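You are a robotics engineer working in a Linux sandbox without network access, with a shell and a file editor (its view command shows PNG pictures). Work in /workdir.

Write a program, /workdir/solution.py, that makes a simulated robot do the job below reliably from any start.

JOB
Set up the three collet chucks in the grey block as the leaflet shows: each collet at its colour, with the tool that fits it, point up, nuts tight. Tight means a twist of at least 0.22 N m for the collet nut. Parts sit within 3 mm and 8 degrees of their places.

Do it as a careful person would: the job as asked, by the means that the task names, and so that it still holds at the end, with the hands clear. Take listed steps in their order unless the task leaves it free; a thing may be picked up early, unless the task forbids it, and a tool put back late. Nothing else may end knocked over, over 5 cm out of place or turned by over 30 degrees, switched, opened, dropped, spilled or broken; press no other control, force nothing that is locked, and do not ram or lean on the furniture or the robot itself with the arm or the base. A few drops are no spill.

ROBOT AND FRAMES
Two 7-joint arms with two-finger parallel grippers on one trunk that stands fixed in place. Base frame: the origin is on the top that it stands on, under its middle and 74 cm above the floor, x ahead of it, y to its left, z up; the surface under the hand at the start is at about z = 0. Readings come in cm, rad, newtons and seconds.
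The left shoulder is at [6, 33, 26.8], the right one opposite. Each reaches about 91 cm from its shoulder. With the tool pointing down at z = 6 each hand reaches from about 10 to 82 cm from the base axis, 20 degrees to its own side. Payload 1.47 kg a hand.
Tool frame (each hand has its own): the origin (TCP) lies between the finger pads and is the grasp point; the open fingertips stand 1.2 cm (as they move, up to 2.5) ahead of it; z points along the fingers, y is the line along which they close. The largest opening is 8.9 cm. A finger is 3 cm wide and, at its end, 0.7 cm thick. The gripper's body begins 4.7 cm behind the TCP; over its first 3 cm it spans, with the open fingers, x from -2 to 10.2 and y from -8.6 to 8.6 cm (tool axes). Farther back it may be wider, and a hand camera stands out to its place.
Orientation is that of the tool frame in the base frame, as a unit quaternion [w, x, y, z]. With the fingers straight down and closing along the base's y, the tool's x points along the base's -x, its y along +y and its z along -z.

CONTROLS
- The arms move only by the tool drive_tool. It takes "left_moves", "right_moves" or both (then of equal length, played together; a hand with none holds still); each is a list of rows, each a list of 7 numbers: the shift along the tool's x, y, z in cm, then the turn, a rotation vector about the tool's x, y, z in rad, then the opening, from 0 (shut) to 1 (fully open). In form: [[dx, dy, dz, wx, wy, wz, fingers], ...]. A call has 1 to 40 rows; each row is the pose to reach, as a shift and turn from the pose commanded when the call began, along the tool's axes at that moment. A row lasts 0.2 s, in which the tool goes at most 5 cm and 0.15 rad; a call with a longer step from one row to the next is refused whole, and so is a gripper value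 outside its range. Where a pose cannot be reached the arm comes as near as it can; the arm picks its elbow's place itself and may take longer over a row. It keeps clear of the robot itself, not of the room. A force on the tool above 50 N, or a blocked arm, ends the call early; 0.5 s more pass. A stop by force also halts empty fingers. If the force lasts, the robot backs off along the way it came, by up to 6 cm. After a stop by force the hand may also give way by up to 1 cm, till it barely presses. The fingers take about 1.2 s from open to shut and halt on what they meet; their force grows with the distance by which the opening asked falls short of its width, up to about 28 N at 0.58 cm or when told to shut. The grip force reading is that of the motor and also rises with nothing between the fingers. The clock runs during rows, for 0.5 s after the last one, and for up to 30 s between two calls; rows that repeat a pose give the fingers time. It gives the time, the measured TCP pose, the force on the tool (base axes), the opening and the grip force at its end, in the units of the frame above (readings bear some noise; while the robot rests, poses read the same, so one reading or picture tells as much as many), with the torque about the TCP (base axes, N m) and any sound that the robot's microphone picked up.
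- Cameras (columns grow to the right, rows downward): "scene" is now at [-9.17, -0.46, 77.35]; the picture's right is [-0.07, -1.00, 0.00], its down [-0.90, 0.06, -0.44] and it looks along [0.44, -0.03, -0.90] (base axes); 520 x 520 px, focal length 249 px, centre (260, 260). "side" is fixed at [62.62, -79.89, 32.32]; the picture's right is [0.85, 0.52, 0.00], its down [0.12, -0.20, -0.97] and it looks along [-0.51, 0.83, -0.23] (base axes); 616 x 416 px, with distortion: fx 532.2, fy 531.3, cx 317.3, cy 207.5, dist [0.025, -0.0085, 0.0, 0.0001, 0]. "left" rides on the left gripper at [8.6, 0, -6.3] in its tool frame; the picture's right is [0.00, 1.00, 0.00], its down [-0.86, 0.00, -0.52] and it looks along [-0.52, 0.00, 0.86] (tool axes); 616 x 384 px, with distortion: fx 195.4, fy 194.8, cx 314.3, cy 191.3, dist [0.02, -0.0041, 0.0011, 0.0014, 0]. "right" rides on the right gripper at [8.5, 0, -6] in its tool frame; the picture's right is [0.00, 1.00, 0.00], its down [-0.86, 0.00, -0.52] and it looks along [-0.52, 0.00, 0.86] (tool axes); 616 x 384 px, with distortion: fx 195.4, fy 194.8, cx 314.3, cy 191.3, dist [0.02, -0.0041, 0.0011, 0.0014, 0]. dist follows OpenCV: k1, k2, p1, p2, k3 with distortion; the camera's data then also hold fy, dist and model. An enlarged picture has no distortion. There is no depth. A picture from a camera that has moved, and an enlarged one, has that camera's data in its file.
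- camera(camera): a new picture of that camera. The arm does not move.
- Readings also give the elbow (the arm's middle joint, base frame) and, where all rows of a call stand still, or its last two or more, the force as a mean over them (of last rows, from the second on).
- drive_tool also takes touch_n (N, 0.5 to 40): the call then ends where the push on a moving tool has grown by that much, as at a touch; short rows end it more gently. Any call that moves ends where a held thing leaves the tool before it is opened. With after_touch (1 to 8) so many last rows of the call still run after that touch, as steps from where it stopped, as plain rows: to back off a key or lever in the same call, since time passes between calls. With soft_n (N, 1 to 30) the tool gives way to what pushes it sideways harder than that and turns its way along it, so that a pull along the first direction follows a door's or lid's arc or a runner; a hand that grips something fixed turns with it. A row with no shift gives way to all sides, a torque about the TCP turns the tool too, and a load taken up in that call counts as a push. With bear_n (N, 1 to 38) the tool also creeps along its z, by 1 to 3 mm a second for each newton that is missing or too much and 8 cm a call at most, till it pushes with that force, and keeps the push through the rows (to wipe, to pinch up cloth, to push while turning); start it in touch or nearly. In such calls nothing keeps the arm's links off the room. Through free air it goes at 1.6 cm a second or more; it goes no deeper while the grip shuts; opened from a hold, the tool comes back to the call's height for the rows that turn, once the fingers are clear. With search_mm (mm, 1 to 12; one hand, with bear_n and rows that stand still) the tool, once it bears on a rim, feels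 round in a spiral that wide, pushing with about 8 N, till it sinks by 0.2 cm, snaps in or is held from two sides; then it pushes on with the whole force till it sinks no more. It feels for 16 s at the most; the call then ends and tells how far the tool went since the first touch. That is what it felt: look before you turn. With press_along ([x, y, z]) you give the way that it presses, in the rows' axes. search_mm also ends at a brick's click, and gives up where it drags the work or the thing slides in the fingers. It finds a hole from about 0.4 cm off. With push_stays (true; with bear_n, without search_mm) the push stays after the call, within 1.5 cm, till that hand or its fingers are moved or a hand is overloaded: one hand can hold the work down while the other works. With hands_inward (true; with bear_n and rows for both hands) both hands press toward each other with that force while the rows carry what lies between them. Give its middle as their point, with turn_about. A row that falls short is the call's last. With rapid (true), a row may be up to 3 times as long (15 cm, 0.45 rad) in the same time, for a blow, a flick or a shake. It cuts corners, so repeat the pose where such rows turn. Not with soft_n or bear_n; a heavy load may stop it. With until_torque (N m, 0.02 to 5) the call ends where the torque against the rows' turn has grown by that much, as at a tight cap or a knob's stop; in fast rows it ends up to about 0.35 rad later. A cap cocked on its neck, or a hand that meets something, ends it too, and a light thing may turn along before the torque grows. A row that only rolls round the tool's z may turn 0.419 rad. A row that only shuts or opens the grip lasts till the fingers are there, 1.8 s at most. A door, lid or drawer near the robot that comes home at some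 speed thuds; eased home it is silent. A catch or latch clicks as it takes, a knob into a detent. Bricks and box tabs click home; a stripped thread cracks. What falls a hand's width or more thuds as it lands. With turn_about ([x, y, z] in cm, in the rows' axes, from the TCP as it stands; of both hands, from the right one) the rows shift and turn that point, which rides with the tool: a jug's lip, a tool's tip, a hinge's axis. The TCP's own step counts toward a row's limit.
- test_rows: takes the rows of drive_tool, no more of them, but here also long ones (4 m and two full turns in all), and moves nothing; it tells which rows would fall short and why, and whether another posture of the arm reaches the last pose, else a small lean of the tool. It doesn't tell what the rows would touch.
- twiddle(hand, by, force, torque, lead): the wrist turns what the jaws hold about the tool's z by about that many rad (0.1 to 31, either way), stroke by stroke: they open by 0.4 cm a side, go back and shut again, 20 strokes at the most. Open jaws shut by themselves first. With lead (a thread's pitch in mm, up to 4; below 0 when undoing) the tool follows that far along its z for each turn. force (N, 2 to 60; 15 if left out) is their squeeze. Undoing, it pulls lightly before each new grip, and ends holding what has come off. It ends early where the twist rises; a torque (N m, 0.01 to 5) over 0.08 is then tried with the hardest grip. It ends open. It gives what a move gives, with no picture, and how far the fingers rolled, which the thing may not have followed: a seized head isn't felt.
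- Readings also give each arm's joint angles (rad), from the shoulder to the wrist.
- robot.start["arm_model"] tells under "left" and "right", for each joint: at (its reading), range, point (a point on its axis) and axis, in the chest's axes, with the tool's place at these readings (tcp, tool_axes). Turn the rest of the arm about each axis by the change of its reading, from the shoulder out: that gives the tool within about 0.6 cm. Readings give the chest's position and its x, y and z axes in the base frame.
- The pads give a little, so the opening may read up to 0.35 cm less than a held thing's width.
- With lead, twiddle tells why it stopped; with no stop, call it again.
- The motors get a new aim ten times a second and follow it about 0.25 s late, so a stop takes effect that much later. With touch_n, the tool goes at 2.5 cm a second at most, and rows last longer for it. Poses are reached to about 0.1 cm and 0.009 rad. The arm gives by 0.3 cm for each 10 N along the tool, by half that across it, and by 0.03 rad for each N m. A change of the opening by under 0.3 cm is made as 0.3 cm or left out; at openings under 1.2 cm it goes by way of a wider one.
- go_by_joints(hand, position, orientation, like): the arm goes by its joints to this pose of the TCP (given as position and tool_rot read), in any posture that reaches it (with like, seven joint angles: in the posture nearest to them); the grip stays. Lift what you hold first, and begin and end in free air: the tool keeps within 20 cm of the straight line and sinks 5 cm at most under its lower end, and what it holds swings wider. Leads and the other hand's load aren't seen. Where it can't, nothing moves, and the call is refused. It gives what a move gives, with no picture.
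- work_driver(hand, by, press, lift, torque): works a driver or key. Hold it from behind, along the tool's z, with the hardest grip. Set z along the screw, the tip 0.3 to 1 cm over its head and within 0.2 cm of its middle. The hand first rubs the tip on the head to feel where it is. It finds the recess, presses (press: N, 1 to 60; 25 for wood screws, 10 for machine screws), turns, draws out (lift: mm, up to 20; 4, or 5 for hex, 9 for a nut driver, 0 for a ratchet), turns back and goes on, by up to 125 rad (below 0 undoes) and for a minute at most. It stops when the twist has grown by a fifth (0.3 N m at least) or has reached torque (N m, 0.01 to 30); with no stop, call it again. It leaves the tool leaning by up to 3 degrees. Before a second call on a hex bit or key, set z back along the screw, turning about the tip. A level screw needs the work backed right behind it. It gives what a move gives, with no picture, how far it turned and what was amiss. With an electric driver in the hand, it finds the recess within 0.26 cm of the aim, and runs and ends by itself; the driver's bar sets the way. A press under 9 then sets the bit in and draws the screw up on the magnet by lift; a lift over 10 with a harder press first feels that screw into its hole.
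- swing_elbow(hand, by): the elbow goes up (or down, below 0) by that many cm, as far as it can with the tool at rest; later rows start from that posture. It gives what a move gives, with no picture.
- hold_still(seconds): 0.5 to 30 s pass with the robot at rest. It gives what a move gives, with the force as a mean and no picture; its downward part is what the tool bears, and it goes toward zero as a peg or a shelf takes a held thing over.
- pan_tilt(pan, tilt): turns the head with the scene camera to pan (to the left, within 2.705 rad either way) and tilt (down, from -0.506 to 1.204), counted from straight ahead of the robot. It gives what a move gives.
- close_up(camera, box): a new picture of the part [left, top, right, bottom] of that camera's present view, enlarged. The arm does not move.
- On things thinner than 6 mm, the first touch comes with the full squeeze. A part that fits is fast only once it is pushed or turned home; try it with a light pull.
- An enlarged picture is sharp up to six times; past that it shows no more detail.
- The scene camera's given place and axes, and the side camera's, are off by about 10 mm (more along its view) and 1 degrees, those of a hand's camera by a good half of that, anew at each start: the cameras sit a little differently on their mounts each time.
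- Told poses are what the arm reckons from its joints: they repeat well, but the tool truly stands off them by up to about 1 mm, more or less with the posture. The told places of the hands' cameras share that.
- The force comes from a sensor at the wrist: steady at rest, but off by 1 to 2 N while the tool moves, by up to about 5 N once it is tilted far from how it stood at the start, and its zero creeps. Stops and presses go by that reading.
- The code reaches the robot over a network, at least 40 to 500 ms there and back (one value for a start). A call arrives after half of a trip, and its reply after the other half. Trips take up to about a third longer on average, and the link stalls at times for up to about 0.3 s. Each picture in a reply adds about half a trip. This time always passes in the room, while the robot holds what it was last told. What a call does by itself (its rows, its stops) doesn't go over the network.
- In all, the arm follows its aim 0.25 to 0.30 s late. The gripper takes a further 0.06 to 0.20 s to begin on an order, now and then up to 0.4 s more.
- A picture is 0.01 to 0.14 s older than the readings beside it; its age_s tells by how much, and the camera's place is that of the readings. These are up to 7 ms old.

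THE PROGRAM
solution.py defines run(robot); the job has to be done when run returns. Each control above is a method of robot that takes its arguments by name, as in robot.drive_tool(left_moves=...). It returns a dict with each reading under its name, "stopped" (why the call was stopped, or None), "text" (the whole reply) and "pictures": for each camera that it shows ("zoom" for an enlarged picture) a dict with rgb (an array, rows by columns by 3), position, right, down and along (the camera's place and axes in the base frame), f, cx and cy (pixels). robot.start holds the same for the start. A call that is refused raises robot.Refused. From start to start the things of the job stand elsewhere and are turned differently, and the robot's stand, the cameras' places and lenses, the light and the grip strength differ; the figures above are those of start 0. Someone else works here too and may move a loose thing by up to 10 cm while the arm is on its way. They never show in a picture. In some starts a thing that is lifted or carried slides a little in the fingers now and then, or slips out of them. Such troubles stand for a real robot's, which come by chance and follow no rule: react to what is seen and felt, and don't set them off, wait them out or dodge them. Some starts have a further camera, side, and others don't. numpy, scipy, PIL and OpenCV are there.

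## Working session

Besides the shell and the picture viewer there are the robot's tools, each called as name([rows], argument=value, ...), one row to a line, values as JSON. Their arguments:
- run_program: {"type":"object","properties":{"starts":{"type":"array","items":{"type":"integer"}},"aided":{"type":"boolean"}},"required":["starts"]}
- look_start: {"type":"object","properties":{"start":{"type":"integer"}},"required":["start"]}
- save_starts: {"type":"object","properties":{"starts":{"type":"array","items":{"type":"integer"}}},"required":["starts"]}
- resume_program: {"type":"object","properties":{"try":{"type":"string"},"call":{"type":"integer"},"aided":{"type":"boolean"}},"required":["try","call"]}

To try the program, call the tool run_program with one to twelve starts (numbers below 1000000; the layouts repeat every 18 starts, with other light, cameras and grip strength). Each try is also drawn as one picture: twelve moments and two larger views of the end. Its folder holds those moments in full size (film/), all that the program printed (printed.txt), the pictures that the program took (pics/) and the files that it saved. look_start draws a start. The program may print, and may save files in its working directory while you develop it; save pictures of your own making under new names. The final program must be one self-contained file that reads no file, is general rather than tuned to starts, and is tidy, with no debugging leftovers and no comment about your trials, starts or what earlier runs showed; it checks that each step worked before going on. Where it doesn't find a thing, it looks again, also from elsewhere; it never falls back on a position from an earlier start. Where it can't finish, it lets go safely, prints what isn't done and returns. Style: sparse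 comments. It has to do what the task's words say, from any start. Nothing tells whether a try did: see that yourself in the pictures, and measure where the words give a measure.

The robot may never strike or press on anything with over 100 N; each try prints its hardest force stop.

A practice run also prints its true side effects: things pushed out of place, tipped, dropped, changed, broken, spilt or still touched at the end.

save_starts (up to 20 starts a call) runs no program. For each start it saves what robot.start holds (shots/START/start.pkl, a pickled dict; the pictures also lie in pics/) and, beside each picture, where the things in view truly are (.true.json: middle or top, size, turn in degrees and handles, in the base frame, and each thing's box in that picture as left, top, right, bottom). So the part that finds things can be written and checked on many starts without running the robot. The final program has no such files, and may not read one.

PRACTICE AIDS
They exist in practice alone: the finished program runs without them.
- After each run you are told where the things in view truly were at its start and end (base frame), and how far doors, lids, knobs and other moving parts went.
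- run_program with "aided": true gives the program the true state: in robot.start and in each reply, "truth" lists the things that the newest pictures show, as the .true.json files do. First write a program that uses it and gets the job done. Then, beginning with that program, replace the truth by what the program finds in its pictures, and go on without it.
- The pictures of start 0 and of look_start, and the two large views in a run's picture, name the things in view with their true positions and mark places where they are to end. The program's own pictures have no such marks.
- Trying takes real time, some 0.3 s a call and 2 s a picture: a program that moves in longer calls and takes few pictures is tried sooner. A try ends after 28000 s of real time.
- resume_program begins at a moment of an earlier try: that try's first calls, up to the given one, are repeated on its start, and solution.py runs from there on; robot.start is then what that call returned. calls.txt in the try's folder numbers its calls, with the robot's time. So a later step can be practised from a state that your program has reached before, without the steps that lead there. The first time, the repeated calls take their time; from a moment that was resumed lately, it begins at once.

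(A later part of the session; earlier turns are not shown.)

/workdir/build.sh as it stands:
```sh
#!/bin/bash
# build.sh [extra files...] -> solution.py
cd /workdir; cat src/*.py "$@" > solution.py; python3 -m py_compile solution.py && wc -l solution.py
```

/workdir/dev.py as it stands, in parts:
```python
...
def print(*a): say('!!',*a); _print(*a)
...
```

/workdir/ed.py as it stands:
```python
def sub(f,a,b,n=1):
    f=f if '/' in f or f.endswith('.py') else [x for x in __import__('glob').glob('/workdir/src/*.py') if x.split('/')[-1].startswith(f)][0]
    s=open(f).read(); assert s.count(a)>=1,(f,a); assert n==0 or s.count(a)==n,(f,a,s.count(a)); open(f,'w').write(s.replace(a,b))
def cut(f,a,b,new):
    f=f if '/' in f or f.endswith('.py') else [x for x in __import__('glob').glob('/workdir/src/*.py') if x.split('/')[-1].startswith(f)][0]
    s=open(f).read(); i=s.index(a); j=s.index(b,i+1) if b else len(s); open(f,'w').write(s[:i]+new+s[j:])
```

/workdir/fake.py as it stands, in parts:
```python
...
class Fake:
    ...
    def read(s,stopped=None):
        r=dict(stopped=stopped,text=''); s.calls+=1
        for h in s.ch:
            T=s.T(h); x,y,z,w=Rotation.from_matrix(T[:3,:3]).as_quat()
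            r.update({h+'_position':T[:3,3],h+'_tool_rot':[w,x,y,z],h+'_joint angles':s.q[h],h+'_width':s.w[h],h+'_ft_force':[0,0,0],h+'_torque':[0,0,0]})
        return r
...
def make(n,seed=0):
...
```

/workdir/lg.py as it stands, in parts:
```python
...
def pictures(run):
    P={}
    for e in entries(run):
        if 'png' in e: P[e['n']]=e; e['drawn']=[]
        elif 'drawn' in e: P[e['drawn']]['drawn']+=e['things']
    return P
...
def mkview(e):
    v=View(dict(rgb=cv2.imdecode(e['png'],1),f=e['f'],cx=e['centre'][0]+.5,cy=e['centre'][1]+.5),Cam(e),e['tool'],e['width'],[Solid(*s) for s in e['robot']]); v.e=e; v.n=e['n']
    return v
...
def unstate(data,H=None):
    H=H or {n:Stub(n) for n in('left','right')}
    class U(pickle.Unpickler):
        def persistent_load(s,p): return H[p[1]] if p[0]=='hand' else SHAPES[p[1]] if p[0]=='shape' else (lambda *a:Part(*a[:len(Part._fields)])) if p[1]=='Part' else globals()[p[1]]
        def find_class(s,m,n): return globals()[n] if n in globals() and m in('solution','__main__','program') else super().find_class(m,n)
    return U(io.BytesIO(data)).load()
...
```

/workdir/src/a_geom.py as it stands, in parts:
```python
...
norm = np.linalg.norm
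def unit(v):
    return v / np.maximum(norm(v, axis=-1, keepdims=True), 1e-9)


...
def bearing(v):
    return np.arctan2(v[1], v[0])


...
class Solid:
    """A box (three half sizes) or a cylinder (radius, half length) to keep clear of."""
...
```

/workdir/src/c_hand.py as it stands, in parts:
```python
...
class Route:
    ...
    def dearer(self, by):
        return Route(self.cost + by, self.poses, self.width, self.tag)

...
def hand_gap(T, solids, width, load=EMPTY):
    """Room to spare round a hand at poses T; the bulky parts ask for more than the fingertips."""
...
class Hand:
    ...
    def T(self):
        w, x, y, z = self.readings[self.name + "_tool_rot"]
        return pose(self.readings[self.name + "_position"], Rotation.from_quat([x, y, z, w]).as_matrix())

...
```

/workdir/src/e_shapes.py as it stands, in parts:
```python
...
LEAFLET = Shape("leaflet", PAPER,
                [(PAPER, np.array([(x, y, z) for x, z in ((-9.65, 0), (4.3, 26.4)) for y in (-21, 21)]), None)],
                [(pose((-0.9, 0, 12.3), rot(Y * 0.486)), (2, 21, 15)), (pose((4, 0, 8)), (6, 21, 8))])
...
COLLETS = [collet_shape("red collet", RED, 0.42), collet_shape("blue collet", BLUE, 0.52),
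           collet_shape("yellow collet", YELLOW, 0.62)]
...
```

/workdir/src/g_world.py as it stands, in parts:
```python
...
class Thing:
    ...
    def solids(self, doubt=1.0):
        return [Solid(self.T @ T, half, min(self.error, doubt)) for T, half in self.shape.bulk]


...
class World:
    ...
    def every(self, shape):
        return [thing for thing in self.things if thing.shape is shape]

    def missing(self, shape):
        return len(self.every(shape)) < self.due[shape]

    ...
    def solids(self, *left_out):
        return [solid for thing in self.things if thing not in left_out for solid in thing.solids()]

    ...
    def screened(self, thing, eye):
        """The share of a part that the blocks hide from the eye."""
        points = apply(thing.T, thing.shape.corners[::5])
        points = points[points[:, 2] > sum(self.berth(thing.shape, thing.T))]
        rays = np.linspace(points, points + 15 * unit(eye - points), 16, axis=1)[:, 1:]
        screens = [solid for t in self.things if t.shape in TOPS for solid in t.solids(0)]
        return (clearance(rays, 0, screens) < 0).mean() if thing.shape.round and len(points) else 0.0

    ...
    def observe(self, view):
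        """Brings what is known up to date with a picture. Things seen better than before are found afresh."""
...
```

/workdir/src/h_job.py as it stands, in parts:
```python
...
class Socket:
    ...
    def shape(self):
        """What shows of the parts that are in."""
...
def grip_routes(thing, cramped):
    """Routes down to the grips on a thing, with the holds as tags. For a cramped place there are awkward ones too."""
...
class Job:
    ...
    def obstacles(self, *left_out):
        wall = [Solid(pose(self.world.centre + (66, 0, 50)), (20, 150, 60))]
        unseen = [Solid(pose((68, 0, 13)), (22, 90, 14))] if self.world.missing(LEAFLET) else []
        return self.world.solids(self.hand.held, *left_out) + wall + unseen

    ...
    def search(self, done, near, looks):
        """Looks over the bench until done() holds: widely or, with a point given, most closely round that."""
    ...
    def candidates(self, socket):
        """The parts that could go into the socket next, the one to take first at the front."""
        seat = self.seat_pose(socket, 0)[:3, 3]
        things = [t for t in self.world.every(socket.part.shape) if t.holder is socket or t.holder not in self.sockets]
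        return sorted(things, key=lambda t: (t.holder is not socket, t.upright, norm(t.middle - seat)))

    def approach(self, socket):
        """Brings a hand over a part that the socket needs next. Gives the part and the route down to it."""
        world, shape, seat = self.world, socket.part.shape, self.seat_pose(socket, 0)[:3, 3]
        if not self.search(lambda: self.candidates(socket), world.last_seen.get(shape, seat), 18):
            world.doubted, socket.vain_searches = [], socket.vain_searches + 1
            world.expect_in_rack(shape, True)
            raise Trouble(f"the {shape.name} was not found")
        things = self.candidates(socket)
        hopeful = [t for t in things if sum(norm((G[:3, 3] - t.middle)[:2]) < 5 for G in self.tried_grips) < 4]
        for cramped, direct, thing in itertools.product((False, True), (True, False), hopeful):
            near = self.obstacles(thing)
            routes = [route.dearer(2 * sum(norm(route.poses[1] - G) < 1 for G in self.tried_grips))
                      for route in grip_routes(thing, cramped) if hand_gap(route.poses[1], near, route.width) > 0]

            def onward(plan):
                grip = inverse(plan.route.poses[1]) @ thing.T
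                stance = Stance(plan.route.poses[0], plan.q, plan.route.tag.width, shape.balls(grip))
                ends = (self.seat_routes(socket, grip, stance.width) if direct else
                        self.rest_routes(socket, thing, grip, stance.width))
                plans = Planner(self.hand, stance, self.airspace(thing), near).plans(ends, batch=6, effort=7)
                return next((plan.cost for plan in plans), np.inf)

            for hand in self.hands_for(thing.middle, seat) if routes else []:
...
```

View /workdir/v/a.png

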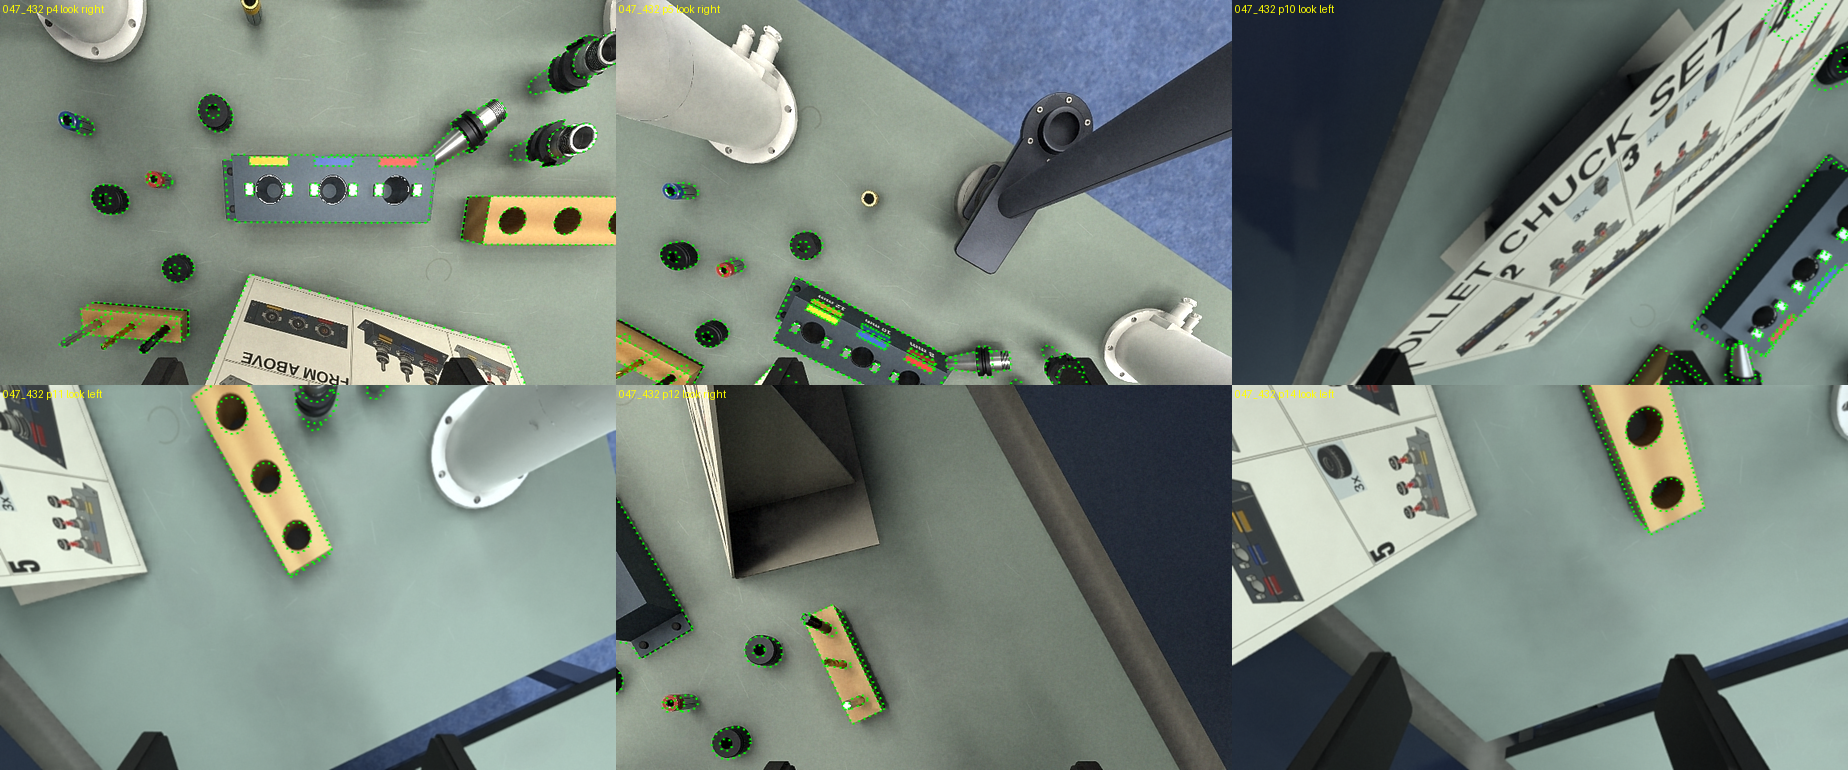

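```bash
cd /workdir; cat > q.py <<'EOF'
from ed import *
sub('g_world','''        """The share of a part that the blocks hide from the eye."""
''','''        """The share of a part that the blocks hide from the eye. The leaflet is hidden unless it faces the eye."""
        if thing.shape is LEAFLET:
            return float(unit(eye - thing.middle) @ thing.T[:3, :3] @ (-0.88, 0, 0.47) < 0.35)
''')
sub('h_job','''        if not self.search(lambda: self.candidates(socket), world.last_seen''','''        self.search(lambda: not world.missing(LEAFLET), None, 2)
        if not self.search(lambda: self.candidates(socket), world.last_seen''')
EOF
python3 q.py; python3 lg.py 047_435:27,28,29,30,31,32 cols=3 gamma=0.8; grep -nE "^ *(12[0-7])[ .:]" runs/047_start435/calls.txt; cat > q.py <<'EOF'
from lg import *
for run in ('047_435',):
    P=pictures(run); last=None
    for n,e in P.items():
        c=[(t['centre'],t['tilt']) for t in e.get('truth') or [] if t['name']=='yellow collet']
        if c and c!=last: print(run,n,e['tag'],e['calls'],c,e['width']); last=c
EOF
python3 q.py
```

```text
120:120 334.2 s drive_tool
121:121 334.4 s close_up
122:122 337.7 s drive_tool
123:123 339.7 s drive_tool
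124:124 342.7 s drive_tool
125:125 345.5 s drive_tool
126:126 346.9 s go_by_joints
127:127 349.0 s go_by_joints
047_435 0 calibrate right 6 [([17.1, -41.1, 1.7], 0)] 8.88
047_435 29 look right 134 [([17.2, -41.8, 1.7], 0)] 8.88
047_435 33 insert right 150 [([22.2, -38.1, 15.4], 1)] 1.92
047_435 34 insert right 153 [([22.1, -37.6, 15.5], 1)] 1.92
047_435 35 examine right 157 [([22.1, -37.6, 9.6], 1)] 3.57
047_435 47 examine right 208 [([22.0, -37.5, 9.5], 0)] 2.76
```

View /workdir/v/a.png

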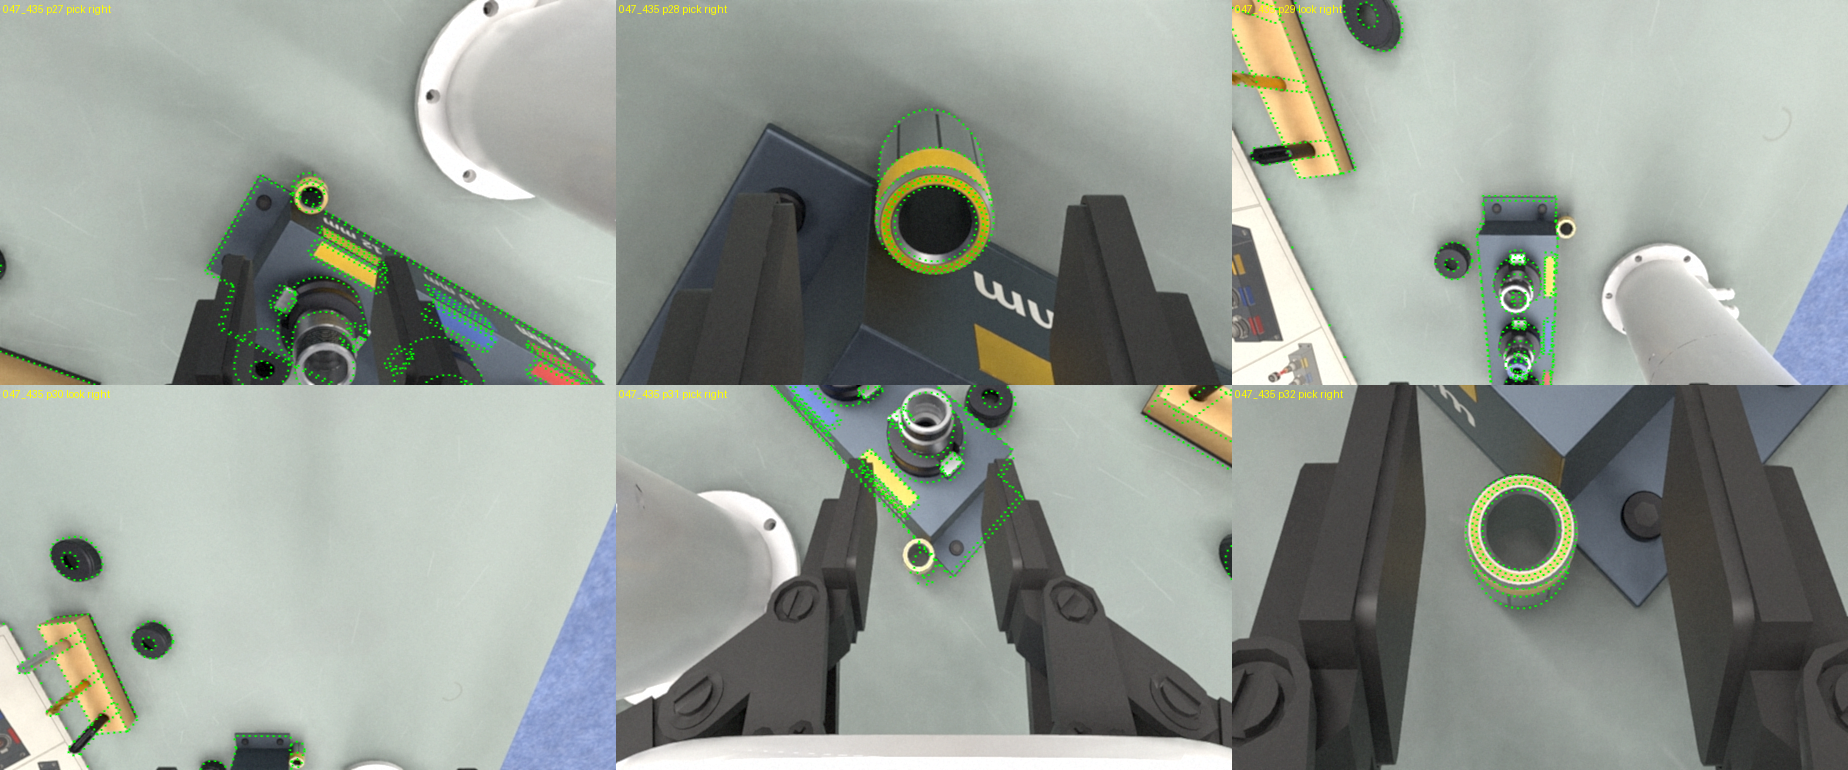

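```bash
cd /workdir; cat t8.py; cat src/b_kin.py | sed -n 1,40p; grep -n "def gripper_balls" -A16 src/*.py | head -5; for r in 037_start201 037_start237 040_start255 040_start273 040_start291 046_start417; do sed -n '/fill yellow 1/,/fill red 2/p' runs/$r/say.txt | grep -E "go approach.*yaw|!!" | cut -c1-120; done
```

```text
# a marginal pick under perturbation: python3 t8.py LAYOUT STAGE K SEEDS
from fake import *
import fake
World.forget=lambda j,t:None
def case(n,stage,k,seed):
    r,j=make(n); rng=np.random.default_rng(seed)
    for t in j.world.things:
        if not t.holder: t.T=shifted(t.T,rng.normal(0,0.1,3)*(1,1,0))
    for s in j.sockets:
        for st in range(stage+(j.sockets.index(s)<k)):
            t=j.world.every(s.part.shape)[0]; t.holder=s; t.T=j.seat_pose(s,s.part.seat); j.world.expect_in_rack(t.shape,False); j.confirm(s,True)
    for u in j.world.things:
        if u.shape is not LEAFLET: u.error=rng.uniform(.12,.3)
    LOG.clear(); t0=time.time(); j.fill(j.sockets[k]); print('SEED',seed,'filled',j.sockets[k].filled>stage,round(time.time()-t0)); print('\n'.join('   '+l for l in LOG if '==' not in l)[:1500])
n,stage,k=map(int,sys.argv[1:4])
for seed in eval(sys.argv[4]): case(n,stage,k,seed)


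# ---------------------------------------------------------------- the robot's shape

OPENING = 8.88
POLE = [Solid.rod((0, 0, 0), (0, 0, 8), 5.2), Solid(pose((-1.6, 0, 9.3)), (9.7, 2.9, 1.8)),
        Solid.rod((0.2, 0, 10), (-19.5, 0, 75), 2.0), Solid.ball((-14, 0, 78), 9)]


def tip_reach(width):
    """How far the fingertips stand ahead of the TCP at this opening."""
    return np.sqrt(5.5 ** 2 - (width / 2 - 0.9) ** 2) - 2.99


def gripper_balls(width):
    """Rows of x, y, z, radius in the tool frame that fill the fingers, the body and the camera."""
    tip, pad = tip_reach(width), width / 2
    lever = np.arccos((pad - 0.9) / 5.5) - 0.55
    knuckle = np.array([3.5 + 4.4 * np.cos(lever), -9.1 + 4.4 * np.sin(lever)])
    hinge = np.array([pad + 2.6, tip - 6.1])
    side = [(x, pad + 0.35, tip - z, 0.35) for x in (-1.15, -0.4, 0.4, 1.15) for z in (0.35, 1.0)]
    side += [(x, pad + 0.55, tip - z, 0.55) for x in (-0.95, 0, 0.95) for z in (1.9, 2.8, 3.6)]
    side += [(0, pad + 1.2, tip - 4.6, 1.1), (0, *hinge, 1.2), (0, *knuckle, 1.1), (0, *(knuckle + hinge) / 2, 1.1),
             (0, *(knuckle + (3.5, -9.1)) / 2, 1.2), (0, 3, -6.7, 2.1), (0, 2.2, -9.5, 3.0), (0, 0.8, -13, 4.0)]
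    middle = [(0, 0, -6.7, 2.1), (-3.8, 0, -10.5, 1.8), (9.0, 0, -7.0, 2.3), (6.3, 0, -9.5, 1.4), (0, 0, -17, 4.4)]
    return np.array(side + [(x, -y, z, r) for x, y, z, r in side] + middle)


class Chain:
    """Kinematics of one arm; every method takes many postures (rows of joint angles) at once."""

    def __init__(self, model, chest):
        self.zero = np.array(model["at"])
        self.low, self.high = np.array(model["range"]).T
        self.points, self.axes = apply(chest, model["point"]), np.array(model["axis"]) @ chest[:3, :3].T
        self.axes = unit(self.axes)
        self.tool = chest @ pose(model["tcp"], Rotation.from_matrix(np.transpose(model["tool_axes"])).as_matrix())
        self.cross = np.array([np.cross(np.eye(3), a) for a in self.axes])
        shoulder, upper, elbow, wrist = self.points[[1, 2, 3, 5]]
        bend = wrist + self.axes[4] * ((elbow - wrist) @ self.axes[4])
src/b_kin.py:15:def gripper_balls(width):
src/b_kin.py-16-    """Rows of x, y, z, radius in the tool frame that fill the fingers, the body and the camera."""
src/b_kin.py-17-    tip, pad = tip_reach(width), width / 2
src/b_kin.py-18-    lever = np.arccos((pad - 0.9) / 5.5) - 0.55
src/b_kin.py-19-    knuckle = np.array([3.5 + 4.4 * np.cos(lever), -9.1 + 4.4 * np.sin(lever)])
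[119 p26 459s] go approach right [ 15.2 -42.6   3.3] yaw -135 pitch 50 cost 7.2
[168 p37 546s] go approach right [ 15.5 -42.9   3.3] yaw -135 pitch 50 cost 6.7
[139 p31 451s] go approach right [ 15.2 -42.6   3.3] yaw -135 pitch 50 cost 7.1
[137 p31 449s] go approach right [ 15.4 -42.9   3.3] yaw -135 pitch 50 cost 6.7
[137 p31 463s] go approach right [ 15.4 -42.9   3.3] yaw -135 pitch 50 cost 6.8
[151 p34 426s] go approach right [ 15.3 -42.7   3.3] yaw -135 pitch 50 cost 7.1
```

```bash
cd /workdir; cat > q.py <<'EOF'
from fake import *
for n in range(18):
    r,j=make(n)
    for t in j.world.things:
        if not t.shape.round: continue
        near=j.obstacles(t)
        for cr in (False,True):
            R=[x for x in grip_routes(t,cr) if hand_gap(x.poses[1],near,x.width)>0.08]
            g=np.array([hand_gap(x.poses[1],near,x.tag.width) for x in R])
            if len(R) and (g<0).mean()>.1 or not len(R): print(n,t.shape.name,cr,len(R),'closed>0:',(g>0).sum(),'>-.1:',(g>-.1).sum(),'min',g.min(initial=9).round(2))
            if len(R)>60: break
EOF
python3 q.py; sed -n 1,60p fake.py
```

```text
3 yellow collet False 4 closed>0: 0 >-.1: 0 min -0.58
3 yellow collet True 126 closed>0: 90 >-.1: 102 min -0.58
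6 nut False 13 closed>0: 10 >-.1: 11 min -0.18
6 nut True 88 closed>0: 78 >-.1: 84 min -0.22
# kinematic stand-in for planning tests:  python3 fake.py LAYOUTS
import sys,json
import lg; from lg import *
def truth(n):
    T={}
    for f in glob.glob(f'/workdir/shots/{n%18}/pics/*.true.json'):
        for t in json.load(open(f))['things']: T[t['name'],tuple(np.round(t['centre']))]=t
    return list(T.values())
def true_things(n,rng):
    out=[]
    for t in truth(n):
        sh=BY.get(t['name'],BLOCK); R=rot(Z*rad(t['yaw']+(90 if sh in(CARRIER,RACK,LEAFLET,CHUCK) else 0)))
        if t['tilt']>45: R=rot(Z*rad(LYING.get((n,round(t['centre'][0])),t['yaw'])))@rot(Y*rad(t['tilt']))@rot(Z*rng.uniform(0,0.001))
        T=pose(np.array(t['centre'])-R@Z*sh.length/2,R)
        if t['tilt']>45: T=sh.settled(T)
        if sh is LEAFLET: T[2,3]=0
        out.append(Thing(sh,T,0.3))
    return out
LYING={(0, 21): 130, (4, 29): 2, (4, 26): -46, (6, 15): 61, (7, 19): 144, (10, 23): -175, (11, 18): -176, (11, 37): 17, (14, 50): 31, (16, 26): 111}
BLOCKS={0:(27,-5),1:(27,5),2:(27,-20),3:(22,-30),4:(27,-25),5:(27,5),6:(22,-20),7:(22,-10),8:(27,-15),9:(27,-15),10:(27,5),11:(27,-15),12:(27,-15),13:(27,-5),14:(27,-10),15:(27,-5),16:(27,-10),17:(27,-15)}
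class Refused(Exception): pass
class Fake:
    Refused=Refused
    def __init__(s,n):
        s.start=pickle.load(open(f'/workdir/shots/{n}/start.pkl','rb')); s.t=0; s.calls=0; s.job=None
        chest=pose(s.start["chest position"], np.transpose(s.start["chest axes"]))
        s.ch={h:Chain(s.start['arm_model'][h],chest) for h in('left','right')}
        s.q={h:np.array(s.start[h+'_joint angles']) for h in s.ch}; s.w={h:8.88 for h in s.ch}; s.grab=3; s.start.update(s.read())
    def T(s,h): return s.ch[h].tools(s.q[h][None])[0]
    def read(s,stopped=None):
        r=dict(stopped=stopped,text=''); s.calls+=1
        for h in s.ch:
            T=s.T(h); x,y,z,w=Rotation.from_matrix(T[:3,:3]).as_quat()
            r.update({h+'_position':T[:3,3],h+'_tool_rot':[w,x,y,z],h+'_joint angles':s.q[h],h+'_width':s.w[h],h+'_ft_force':[0,0,0],h+'_torque':[0,0,0]})
        return r
    def play(s,a):
        h='left' if 'left_moves' in a else 'right'; rows=np.array(a[h+'_moves']); T0=s.T(h); q=s.q[h][None]; ok=True; last=T0
        for r in rows:
            T=T0@pose(r[:3],rot(r[3:6]))
            for U in between(last,T,3,.15): q,m=s.ch[h].solve(q,U[None],4)
            ok&=m[0]<.3; last=T
        return h,q[0],ok,rows
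    def drive_tool(s,**a):
        h,q,ok,rows=s.play(a); s.q[h]=q; s.t+=.2*len(rows)+.8
        P=[pose()]+[pose(r[:3],rot(r[3:6])) for r in rows]
        for A,B in zip(P,P[1:]):
            D=inverse(A)@B; assert norm(D[:3,3])<=5 and norm(rotvec(D[:3,:3]))<=.15,D
        if not ok: say('   fell short')
        s.w[h]=rows[-1,6]*8.88 or s.grab
        return s.read()
    def test_rows(s,**a): return dict(text='every row is in reach' if s.play(a)[2] else 'short')
    def go_by_joints(s,hand,position,orientation,like):
        w,x,y,z=orientation; q,m=s.ch[hand].solve(np.array([like]),pose(position,Rotation.from_quat([x,y,z,w]).as_matrix())[None],10)
        s.t+=3; s.q[hand]=q[0]; return s.read()
    def hold_still(s,seconds): s.t+=seconds; return s.read()
    def twiddle(s,**a): s.t+=80; return s.read('torque asked for')
LOG=[]
def say(*a): LOG.append(' '.join(map(str,a))); VERBOSE and print(*a)
VERBOSE=False
lg.print=lambda *a:say('!!',*a)
```

```bash
cd /workdir; cat > q.py <<'EOF'
from ed import *
sub('h_job','''                      for route in grip_routes(thing, cramped) if hand_gap(route.poses[1], near, route.width) > 0]
''','''                      for route in grip_routes(thing, cramped)
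                      if all(hand_gap(route.poses[1], near, width) > 0 for width in (route.width, route.tag.width))]
''')
EOF
python3 q.py; (python3 t8.py 3 1 2 "range(8)" > /tmp/a.txt 2>&1 &  python3 t8.py 6 3 0 "range(2)" > /tmp/b.txt 2>&1; wait); cut -c1-150 /tmp/a.txt | grep -v "park" | head -50; cut -c1-150 /tmp/b.txt | head
```

```text
SEED 0 filled True 7
   go approach right [ 16.6 -41.3   5. ] yaw -165 pitch -15 cost 1.9 J6 -1.3 4.0s
   go insert right [ 21.7 -37.9  14.1] yaw -129 pitch -15 cost 0.0 J6 -1.3 0.9s
SEED 1 filled False 38
   !! go approach right FAILED 48 0.0s
   !! go approach left FAILED 48 0.0s
   !! go approach right FAILED 48 0.0s
   !! go approach left FAILED 48 0.0s
   go look right [ 23.7 -41.1  27.1] yaw -0 pitch 15 cost 2.0 J6 1.6 0.2s
   !! yellow: the yellow collet could not be gripped where it was
   !! go approach right FAILED 48 0.0s
   !! go approach left FAILED 48 0.0s
   !! go approach right FAILED 48 0.0s
   !! go approach left FAILED 48 0.0s
   !! go drag right FAILED 480 0.4s
   !! go drag left FAILED 480 0.4s
   !! yellow: the yellow collet could not be gripped where it was
   !! go approach right FAILED 48 0.0s
   !! go approach left FAILED 48 0.0s
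   !! go approach right FAILED 48 0.0s
   !! go approach left FAILED 48 0.0s
   !! go drag right FAILED 480 0.4s
   !! go drag left FAILED 480 0.4s
   !! yellow: the yellow collet could not be gripped where it was
   !! go approach right FAILED 48 0.0s
   !! go approach left FAILED 48 0.0s
   !! go approach right FAILED 48 0.0s
   !! go approach left FAILED 48 0.0s
   !! go drag right FAILED 480 0.4s
   !! go drag left FAILED 480 0.5s
   !! yellow: the yellow collet could not be gripped where it was
   !! go approach right FAILED 48 0.0s
   !! go approach left FAILED 48 0.0s
   !! go approach right FAILED 48 0.0s
   !! go approach left FAILED 48 0.0s
   !! go drag right FAILED 480 0.5s
   !! go drag left FAILED 480 0.4s
   !! yellow: the yellow collet could not be gripped where it was
   !! go approach right FAILED 48 0.0s
   
SEED 2 filled False 39
   !! go approach right FAILED 102 0.1s
   !! go approach left FAILED 102 0.0s
   !! go approach right FAILED 102 0.1s
   !! go approach left FAILED 102 0.0s
   go look right [ 20.7 -43.2  13.1] yaw -30 pitch 30 cost 1.0 J6 1.5 0.2s
   !! yellow: the yellow collet could not be gripped where it was
   !! go approach right FAILED 102 0.2s
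   !! go approach left FAILED 102 0.0s
   !! go approach right FAILED 102 0.1s
SEED 0 filled True 2
   go approach right [ 28.3 -32.7   3.2] yaw 165 pitch -15 cost 0.9 J6 1.2 0.8s
   go insert right [ 22.1 -12.4  14.3] yaw -143 pitch -15 cost 0.0 J6 1.4 0.3s
SEED 1 filled True 2
   go approach right [ 28.1 -32.8   3.2] yaw 165 pitch -15 cost 0.9 J6 1.2 0.8s
   go insert right [ 22.1 -12.5  14.3] yaw -143 pitch -15 cost 0.0 J6 1.4 0.3s
```

```bash
cd /workdir; grep -A1 SEED /tmp/a.txt | grep -v "^--" | cut -c1-110; grep -E "go approach.*yaw" /tmp/a.txt; cp src/h_job.py /tmp/h_new.py; python3 - <<'EOF'
s=open('/workdir/src/h_job.py').read()
open('/workdir/src/h_job.py','w').write(s.replace("for width in (route.width, route.tag.width))","for width in (route.width,))"))
EOF
(python3 t8.py 3 1 2 "range(4)" > /tmp/c.txt 2>&1 & python3 t8.py 3 1 2 "range(4,8)" > /tmp/d.txt 2>&1; wait); cp /tmp/h_new.py src/h_job.py; echo OLD; grep -hE "SEED|go approach.*yaw" /tmp/c.txt /tmp/d.txt | cut -c1-110; sed -n 60,120p fake.py
```

```text
SEED 0 filled True 7
   go approach right [ 16.6 -41.3   5. ] yaw -165 pitch -15 cost 1.9 J6 -1.3 4.0s
SEED 1 filled False 38
   !! go approach right FAILED 48 0.0s
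SEED 2 filled False 39
   !! go approach right FAILED 102 0.1s
SEED 3 filled False 38
   !! go approach right FAILED 72 0.0s
SEED 4 filled False 42
   !! go approach right FAILED 72 0.0s
SEED 5 filled False 45
   !! go approach right FAILED 102 0.2s
SEED 6 filled False 42
   !! go approach right FAILED 66 0.0s
SEED 7 filled False 40
   !! go approach right FAILED 76 0.1s
   go approach right [ 16.6 -41.3   5. ] yaw -165 pitch -15 cost 1.9 J6 -1.3 4.0s
OLD
SEED 0 filled True 8
   !! go approach right [ 15.4 -42.8   3.8] yaw 45 pitch -40 cost 6.8 J6 1.9 3.8s
SEED 1 filled True 6
   !! go approach right [ 15.4 -42.8   3.3] yaw -135 pitch 50 cost 7.2 J6 1.5 2.6s
SEED 2 filled True 8
   !! go approach right [ 15.5 -42.7   3.8] yaw 45 pitch -40 cost 6.9 J6 1.9 3.8s
SEED 3 filled True 7
   !! go approach right [ 15.4 -42.7   3.8] yaw 45 pitch -40 cost 7.0 J6 1.9 3.5s
SEED 4 filled True 7
   !! go approach right [ 15.7 -42.9   3.8] yaw 45 pitch -40 cost 6.6 J6 1.9 3.4s
SEED 5 filled True 7
   !! go approach right [ 15.2 -42.8   3.3] yaw -135 pitch 50 cost 7.0 J6 1.5 3.7s
SEED 6 filled True 7
   !! go approach right [ 15.5 -42.7   3.3] yaw -135 pitch 50 cost 7.2 J6 1.5 3.6s
SEED 7 filled True 8
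   !! go approach right [ 15.5 -42.9   3.8] yaw 45 pitch -40 cost 6.5 J6 1.9 3.6s
lg.print=lambda *a:say('!!',*a)
Camera.take=lambda s,p:View.__new__(View)
View.T=np.eye(4)
World.observe=lambda s,v:None
World.refine=lambda s,*a:1.0
Job.locate=lambda *a:None
lg.spun_to_slots=lambda v,T:T
Job.measure_grip=lambda *a:1.0
Job.examine=lambda j,s,p,f=0:j.seat_pose(s,p.seat)
Camera.calibrate=lambda s,p:setattr(s,'calibrated',True)
Job.employ=lambda j,h,p:j.use(h)
_pick=Job.pick
def pick(j,s,*a): say('== pick',s.name,s.part.shape.name); return _pick(j,s,*a)
Job.pick=pick
_go=Hand.go
def go(h,routes,*a,**k):
    t=time.time(); r=_go(h,routes,*a,**k); c=sys._getframe(1).f_code.co_name
    if r and isinstance(r.tag,Hold): h.robot.grab=r.tag.width
    if c!='park' or not r: say(('go' if r and r.cost<4 else '!! go'),c,h.name,f'FAILED {len(routes)}' if not r else f'{r.poses[-1][:3,3].round(1)} yaw {np.degrees(bearing(-r.poses[-1][:3,0])):.0f} pitch {np.degrees(np.arcsin(r.poses[-1][2,0])):.0f} cost {r.cost:.1f} J6 {h.q[5]:.1f}',f'{time.time()-t:.1f}s')
    return r
Hand.go=go
def make(n,seed=0):
    r=Fake(n); j=Job(r); j.world.things=true_things(n,np.random.default_rng(seed))
    run=f'024_{n}' if n<9 else f'025_{n}'; W=unstate([e for e in entries(run) if 'checkpoint' in e][-1]['state'])[0]['world']
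    j.world.things+=[t for t in W.things if t.shape is not BLOCK and j.world.missing(t.shape) and all(norm((t.middle-u.middle)[:2])>2 for u in j.world.every(t.shape))]
    if not j.world.every(BLOCK): j.world.things.append(Thing(BLOCK,pose((*BLOCKS[n],0))))
    for t in j.world.things:
        if t.shape in TOOLS: t.holder=j.world.every(RACK)[0]
    j.bare[:]=1
    j.search=lambda done,*a:done()
    return r,j
if __name__=='__main__':
    VERBOSE='v' in sys.argv
    for n in np.ravel(eval(sys.argv[1])).tolist():
        LOG.clear(); t=time.time(); r,j=make(n)
        try: j.do()
        except Trouble as e: say('!! STOP',e)
        print('layout',n,f'{time.time()-t:.0f}s calls {r.calls} sim {r.t:.0f}s undone {len(j.undone())}')
        if not VERBOSE:
            out=[f'{p} | {l}' for k,l in enumerate(LOG) if '!!' in l for p in [[x for x in LOG[:k] if '==' in x][-1]]]
            print('\n'.join(list(dict.fromkeys(re.sub(r' [\d.]+s$','',o) for o in out))[:8]))
```

```bash
cd /workdir; grep -n "class Solid" -A45 src/a_geom.py; cat > q.py <<'EOF'
from fake import *
r,j=make(3)
t=j.world.every(COLLETS[2])[0]
for u in j.world.things: u.error=.12
near=j.obstacles(t); bare=[Solid(s.T,s.half) for s in j.world.solids(t)]
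for cr in (False,True):
    R=[x for x in grip_routes(t,cr) if hand_gap(x.poses[1],near,x.width)>0.08]
    D={}
    for x in R:
        G=x.poses[1]; D[round(np.degrees(bearing(-G[:3,0]))),round(np.degrees(np.arcsin(G[2,0]))),x.tag.low,tuple(G[:2,3].round(1).tolist())]=(round(x.cost,1),hand_gap(G,bare,x.width).round(2),hand_gap(G,bare,x.tag.width).round(2))
    for k in sorted(D,key=lambda k:D[k][0]):
        if -170<k[0]<-120 or not cr: print(cr,k,*D[k])
EOF
python3 q.py
```

```text
98:class Solid:
99-    """A box (three half sizes) or a cylinder (radius, half length) to keep clear of."""
100-
101-    def __init__(self, T, half, slack=0.0):
102-        self.T, self.back, self.half, self.slack = T, inverse(T), np.array(half, float), slack
103-
104-    @classmethod
105-    def rod(cls, a, b, radius, slack=0.0):
106-        a, b = np.array(a, float), np.array(b, float)
107-        return cls(pose((a + b) / 2, rot(swing(Z, unit(b - a)))), (radius, norm(b - a) / 2), slack)
108-
109-    @classmethod
110-    def ball(cls, centre, radius):
111-        return cls(pose(centre), (0, 0, 0), radius)
112-
113-    def corners(self):
114-        core = np.sign(SPHERE) * self.half if len(self.half) == 3 else np.column_stack(
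115-            [unit(SPHERE[:, :2]) * self.half[0], np.clip(1.6 * SPHERE[:, 2], -1, 1) * self.half[1]])
116-        return apply(self.T, core + self.slack * SPHERE)
117-
118-    def distance(self, points):
119-        p = np.abs(apply(self.back, points))
120-        if len(self.half) == 2:
121-            p = np.stack([np.hypot(p[..., 0], p[..., 1]), p[..., 2]], -1)
122-        p -= self.half
123-        return norm(np.maximum(p, 0), axis=-1) + np.minimum(p.max(-1), 0) - self.slack
124-
125-
126-def clearance(centres, radii, solids, sight=5):
127-    """The smallest gap between balls (..., n, 3) and the solids, for each leading index; exact up to sight."""
128-    gap = np.full(centres.shape[:-2], 20.0)
129-    flat = centres.reshape(-1, 3)
130-    sizes = np.broadcast_to(radii, centres.shape[:-1]).ravel()
131-    for solid in solids:
132-        near = np.flatnonzero(norm(flat - solid.T[:3, 3], axis=1) - sizes < norm(solid.half) + solid.slack + sight)
133-        if len(near):
134-            gaps = np.full(len(flat), 20.0)
135-            gaps[near] = solid.distance(flat[near]) - sizes[near]
136-            gap = np.minimum(gap, gaps.reshape(centres.shape[:-1]).min(-1))
137-    return gap
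False (30, 0, 2.2, (17.1, -41.1)) 0.0 0.22 -0.48
False (-150, 0, 2.2, (17.1, -41.1)) 0.0 0.22 -0.48
False (-165, 60, 2.2, (15.9, -41.4)) 2.9 0.21 -0.07
False (-150, 60, 2.2, (16.0, -41.7)) 2.9 0.24 -0.48
True (-150, 0, 2.2, (17.1, -41.1)) 0.0 0.22 -0.48
True (-150, 0, 2.2, (16.5, -41.4)) 0.7 0.57 -0.13
True (-150, -15, 2.2, (16.7, -41.3)) 1.3 0.48 -0.2
True (-150, 15, 2.2, (16.3, -41.6)) 2.1 0.44 -0.26
True (-165, 0, 2.2, (16.4, -41.3)) 2.5 0.48 0.2
True (-165, -15, 2.2, (16.7, -41.2)) 3.1 0.39 0.1
True (-165, 60, 2.2, (15.9, -41.4)) 3.6 0.21 -0.07
True (-150, 60, 2.2, (16.0, -41.7)) 3.6 0.24 -0.48
True (-165, 15, 2.2, (16.2, -41.3)) 3.9 0.38 0.05
True (-150, 30, 2.2, (16.0, -41.8)) 3.9 0.43 -0.28
True (-135, 30, None, (15.6, -42.6)) 4.4 0.5 -0.05
True (-135, 40, None, (15.5, -42.7)) 4.8 0.51 -0.03
True (-135, 50, None, (15.4, -42.8)) 5.4 0.34 -0.03
True (-165, 30, 2.2, (15.8, -41.4)) 5.7 0.37 0.03
True (-165, 30, None, (15.1, -41.6)) 6.2 0.8 0.61
True (-150, 30, None, (15.3, -42.2)) 6.2 0.47 0.29
True (-165, 40, None, (14.9, -41.7)) 6.6 0.81 0.63
True (-150, 40, None, (15.1, -42.3)) 6.6 0.48 0.3
True (-165, 50, None, (14.7, -41.7)) 7.2 0.66 0.63
True (-150, 50, None, (15.0, -42.3)) 7.2 0.48 0.3
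True (-150, 60, None, (15.0, -42.3)) 7.6 0.29 0.28
```

```bash
cd /workdir; cat > q.py <<'EOF'
from ed import *
cut('h_job','''            near = self.obstacles(thing)
            routes = [route.dearer(2 * sum(''','''
            def onward(plan):''','''            near, routes = self.obstacles(thing), []
            for route in grip_routes(thing, cramped):
                G = route.poses[1]
                if hand_gap(G, near, route.width) > 0 and (shut_gap := hand_gap(G, near, route.tag.width)) > -0.42:
                    tries = sum(norm(G - tried) < 1 for tried in self.tried_grips)
                    routes.append(route.dearer(2 * tries + 4 * max(0, -shut_gap)))
''')
EOF
python3 q.py; (python3 t8.py 3 1 2 "range(6)" > /tmp/c.txt 2>&1 & python3 t8.py 3 1 2 "range(6,12)" > /tmp/d.txt 2>&1; wait); grep -hE "SEED|go approach.*yaw" /tmp/c.txt /tmp/d.txt | cut -c1-110
```

```text
SEED 0 filled True 7
   !! go approach right [ 15.4 -42.8   3.8] yaw 45 pitch -40 cost 7.3 J6 1.9 2.9s
SEED 1 filled True 6
   go approach right [ 16.7 -41.2   5. ] yaw -165 pitch -15 cost 3.7 J6 -1.3 2.2s
SEED 2 filled True 8
   !! go approach right [ 15.5 -42.7   3.8] yaw 45 pitch -40 cost 7.5 J6 1.9 3.5s
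SEED 3 filled True 7
   !! go approach right [ 15.4 -42.7   3.8] yaw 45 pitch -40 cost 7.8 J6 1.9 3.5s
SEED 4 filled True 7
   !! go approach right [ 15.7 -42.9   3.8] yaw 45 pitch -40 cost 7.6 J6 1.9 3.8s
SEED 5 filled True 8
   !! go approach right [ 15.2 -42.8   3.3] yaw -135 pitch 50 cost 7.8 J6 1.5 3.1s
SEED 6 filled True 7
   !! go approach right [ 15.5 -42.7   3.3] yaw -135 pitch 50 cost 8.8 J6 1.5 3.8s
SEED 7 filled True 7
   !! go approach right [ 15.5 -42.9   3.8] yaw 45 pitch -40 cost 7.0 J6 1.9 3.2s
SEED 8 filled True 7
   !! go approach right [ 15.4 -42.8   3.3] yaw -135 pitch 50 cost 7.9 J6 1.5 3.1s
SEED 9 filled True 6
   !! go approach right [ 15.5 -42.8   3.8] yaw 45 pitch -40 cost 7.4 J6 1.9 3.2s
SEED 10 filled True 8
   !! go approach right [ 15.3 -42.8   3.3] yaw -135 pitch 50 cost 7.4 J6 1.5 3.3s
SEED 11 filled True 9
   !! go approach right [ 15.4 -42.7   3.3] yaw -135 pitch 50 cost 7.6 J6 1.5 5.0s
```

```bash
cd /workdir; cat > q.py <<'EOF'
from lg import *
P=pictures('047_432')
for n in (4,10):
    e=P[n]; w=unstate(e['state'])[0]['world']; w.observe(mkview(e)); print(n,[t.T[:3,3] for t in w.every(LEAFLET)])
EOF
python3 q.py; ./build.sh dev.py
```

```text
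4 [array([53.67,  1.16,  0.  ])]
10 [array([53.67,  1.16, -0.  ])]
2310 solution.py
```

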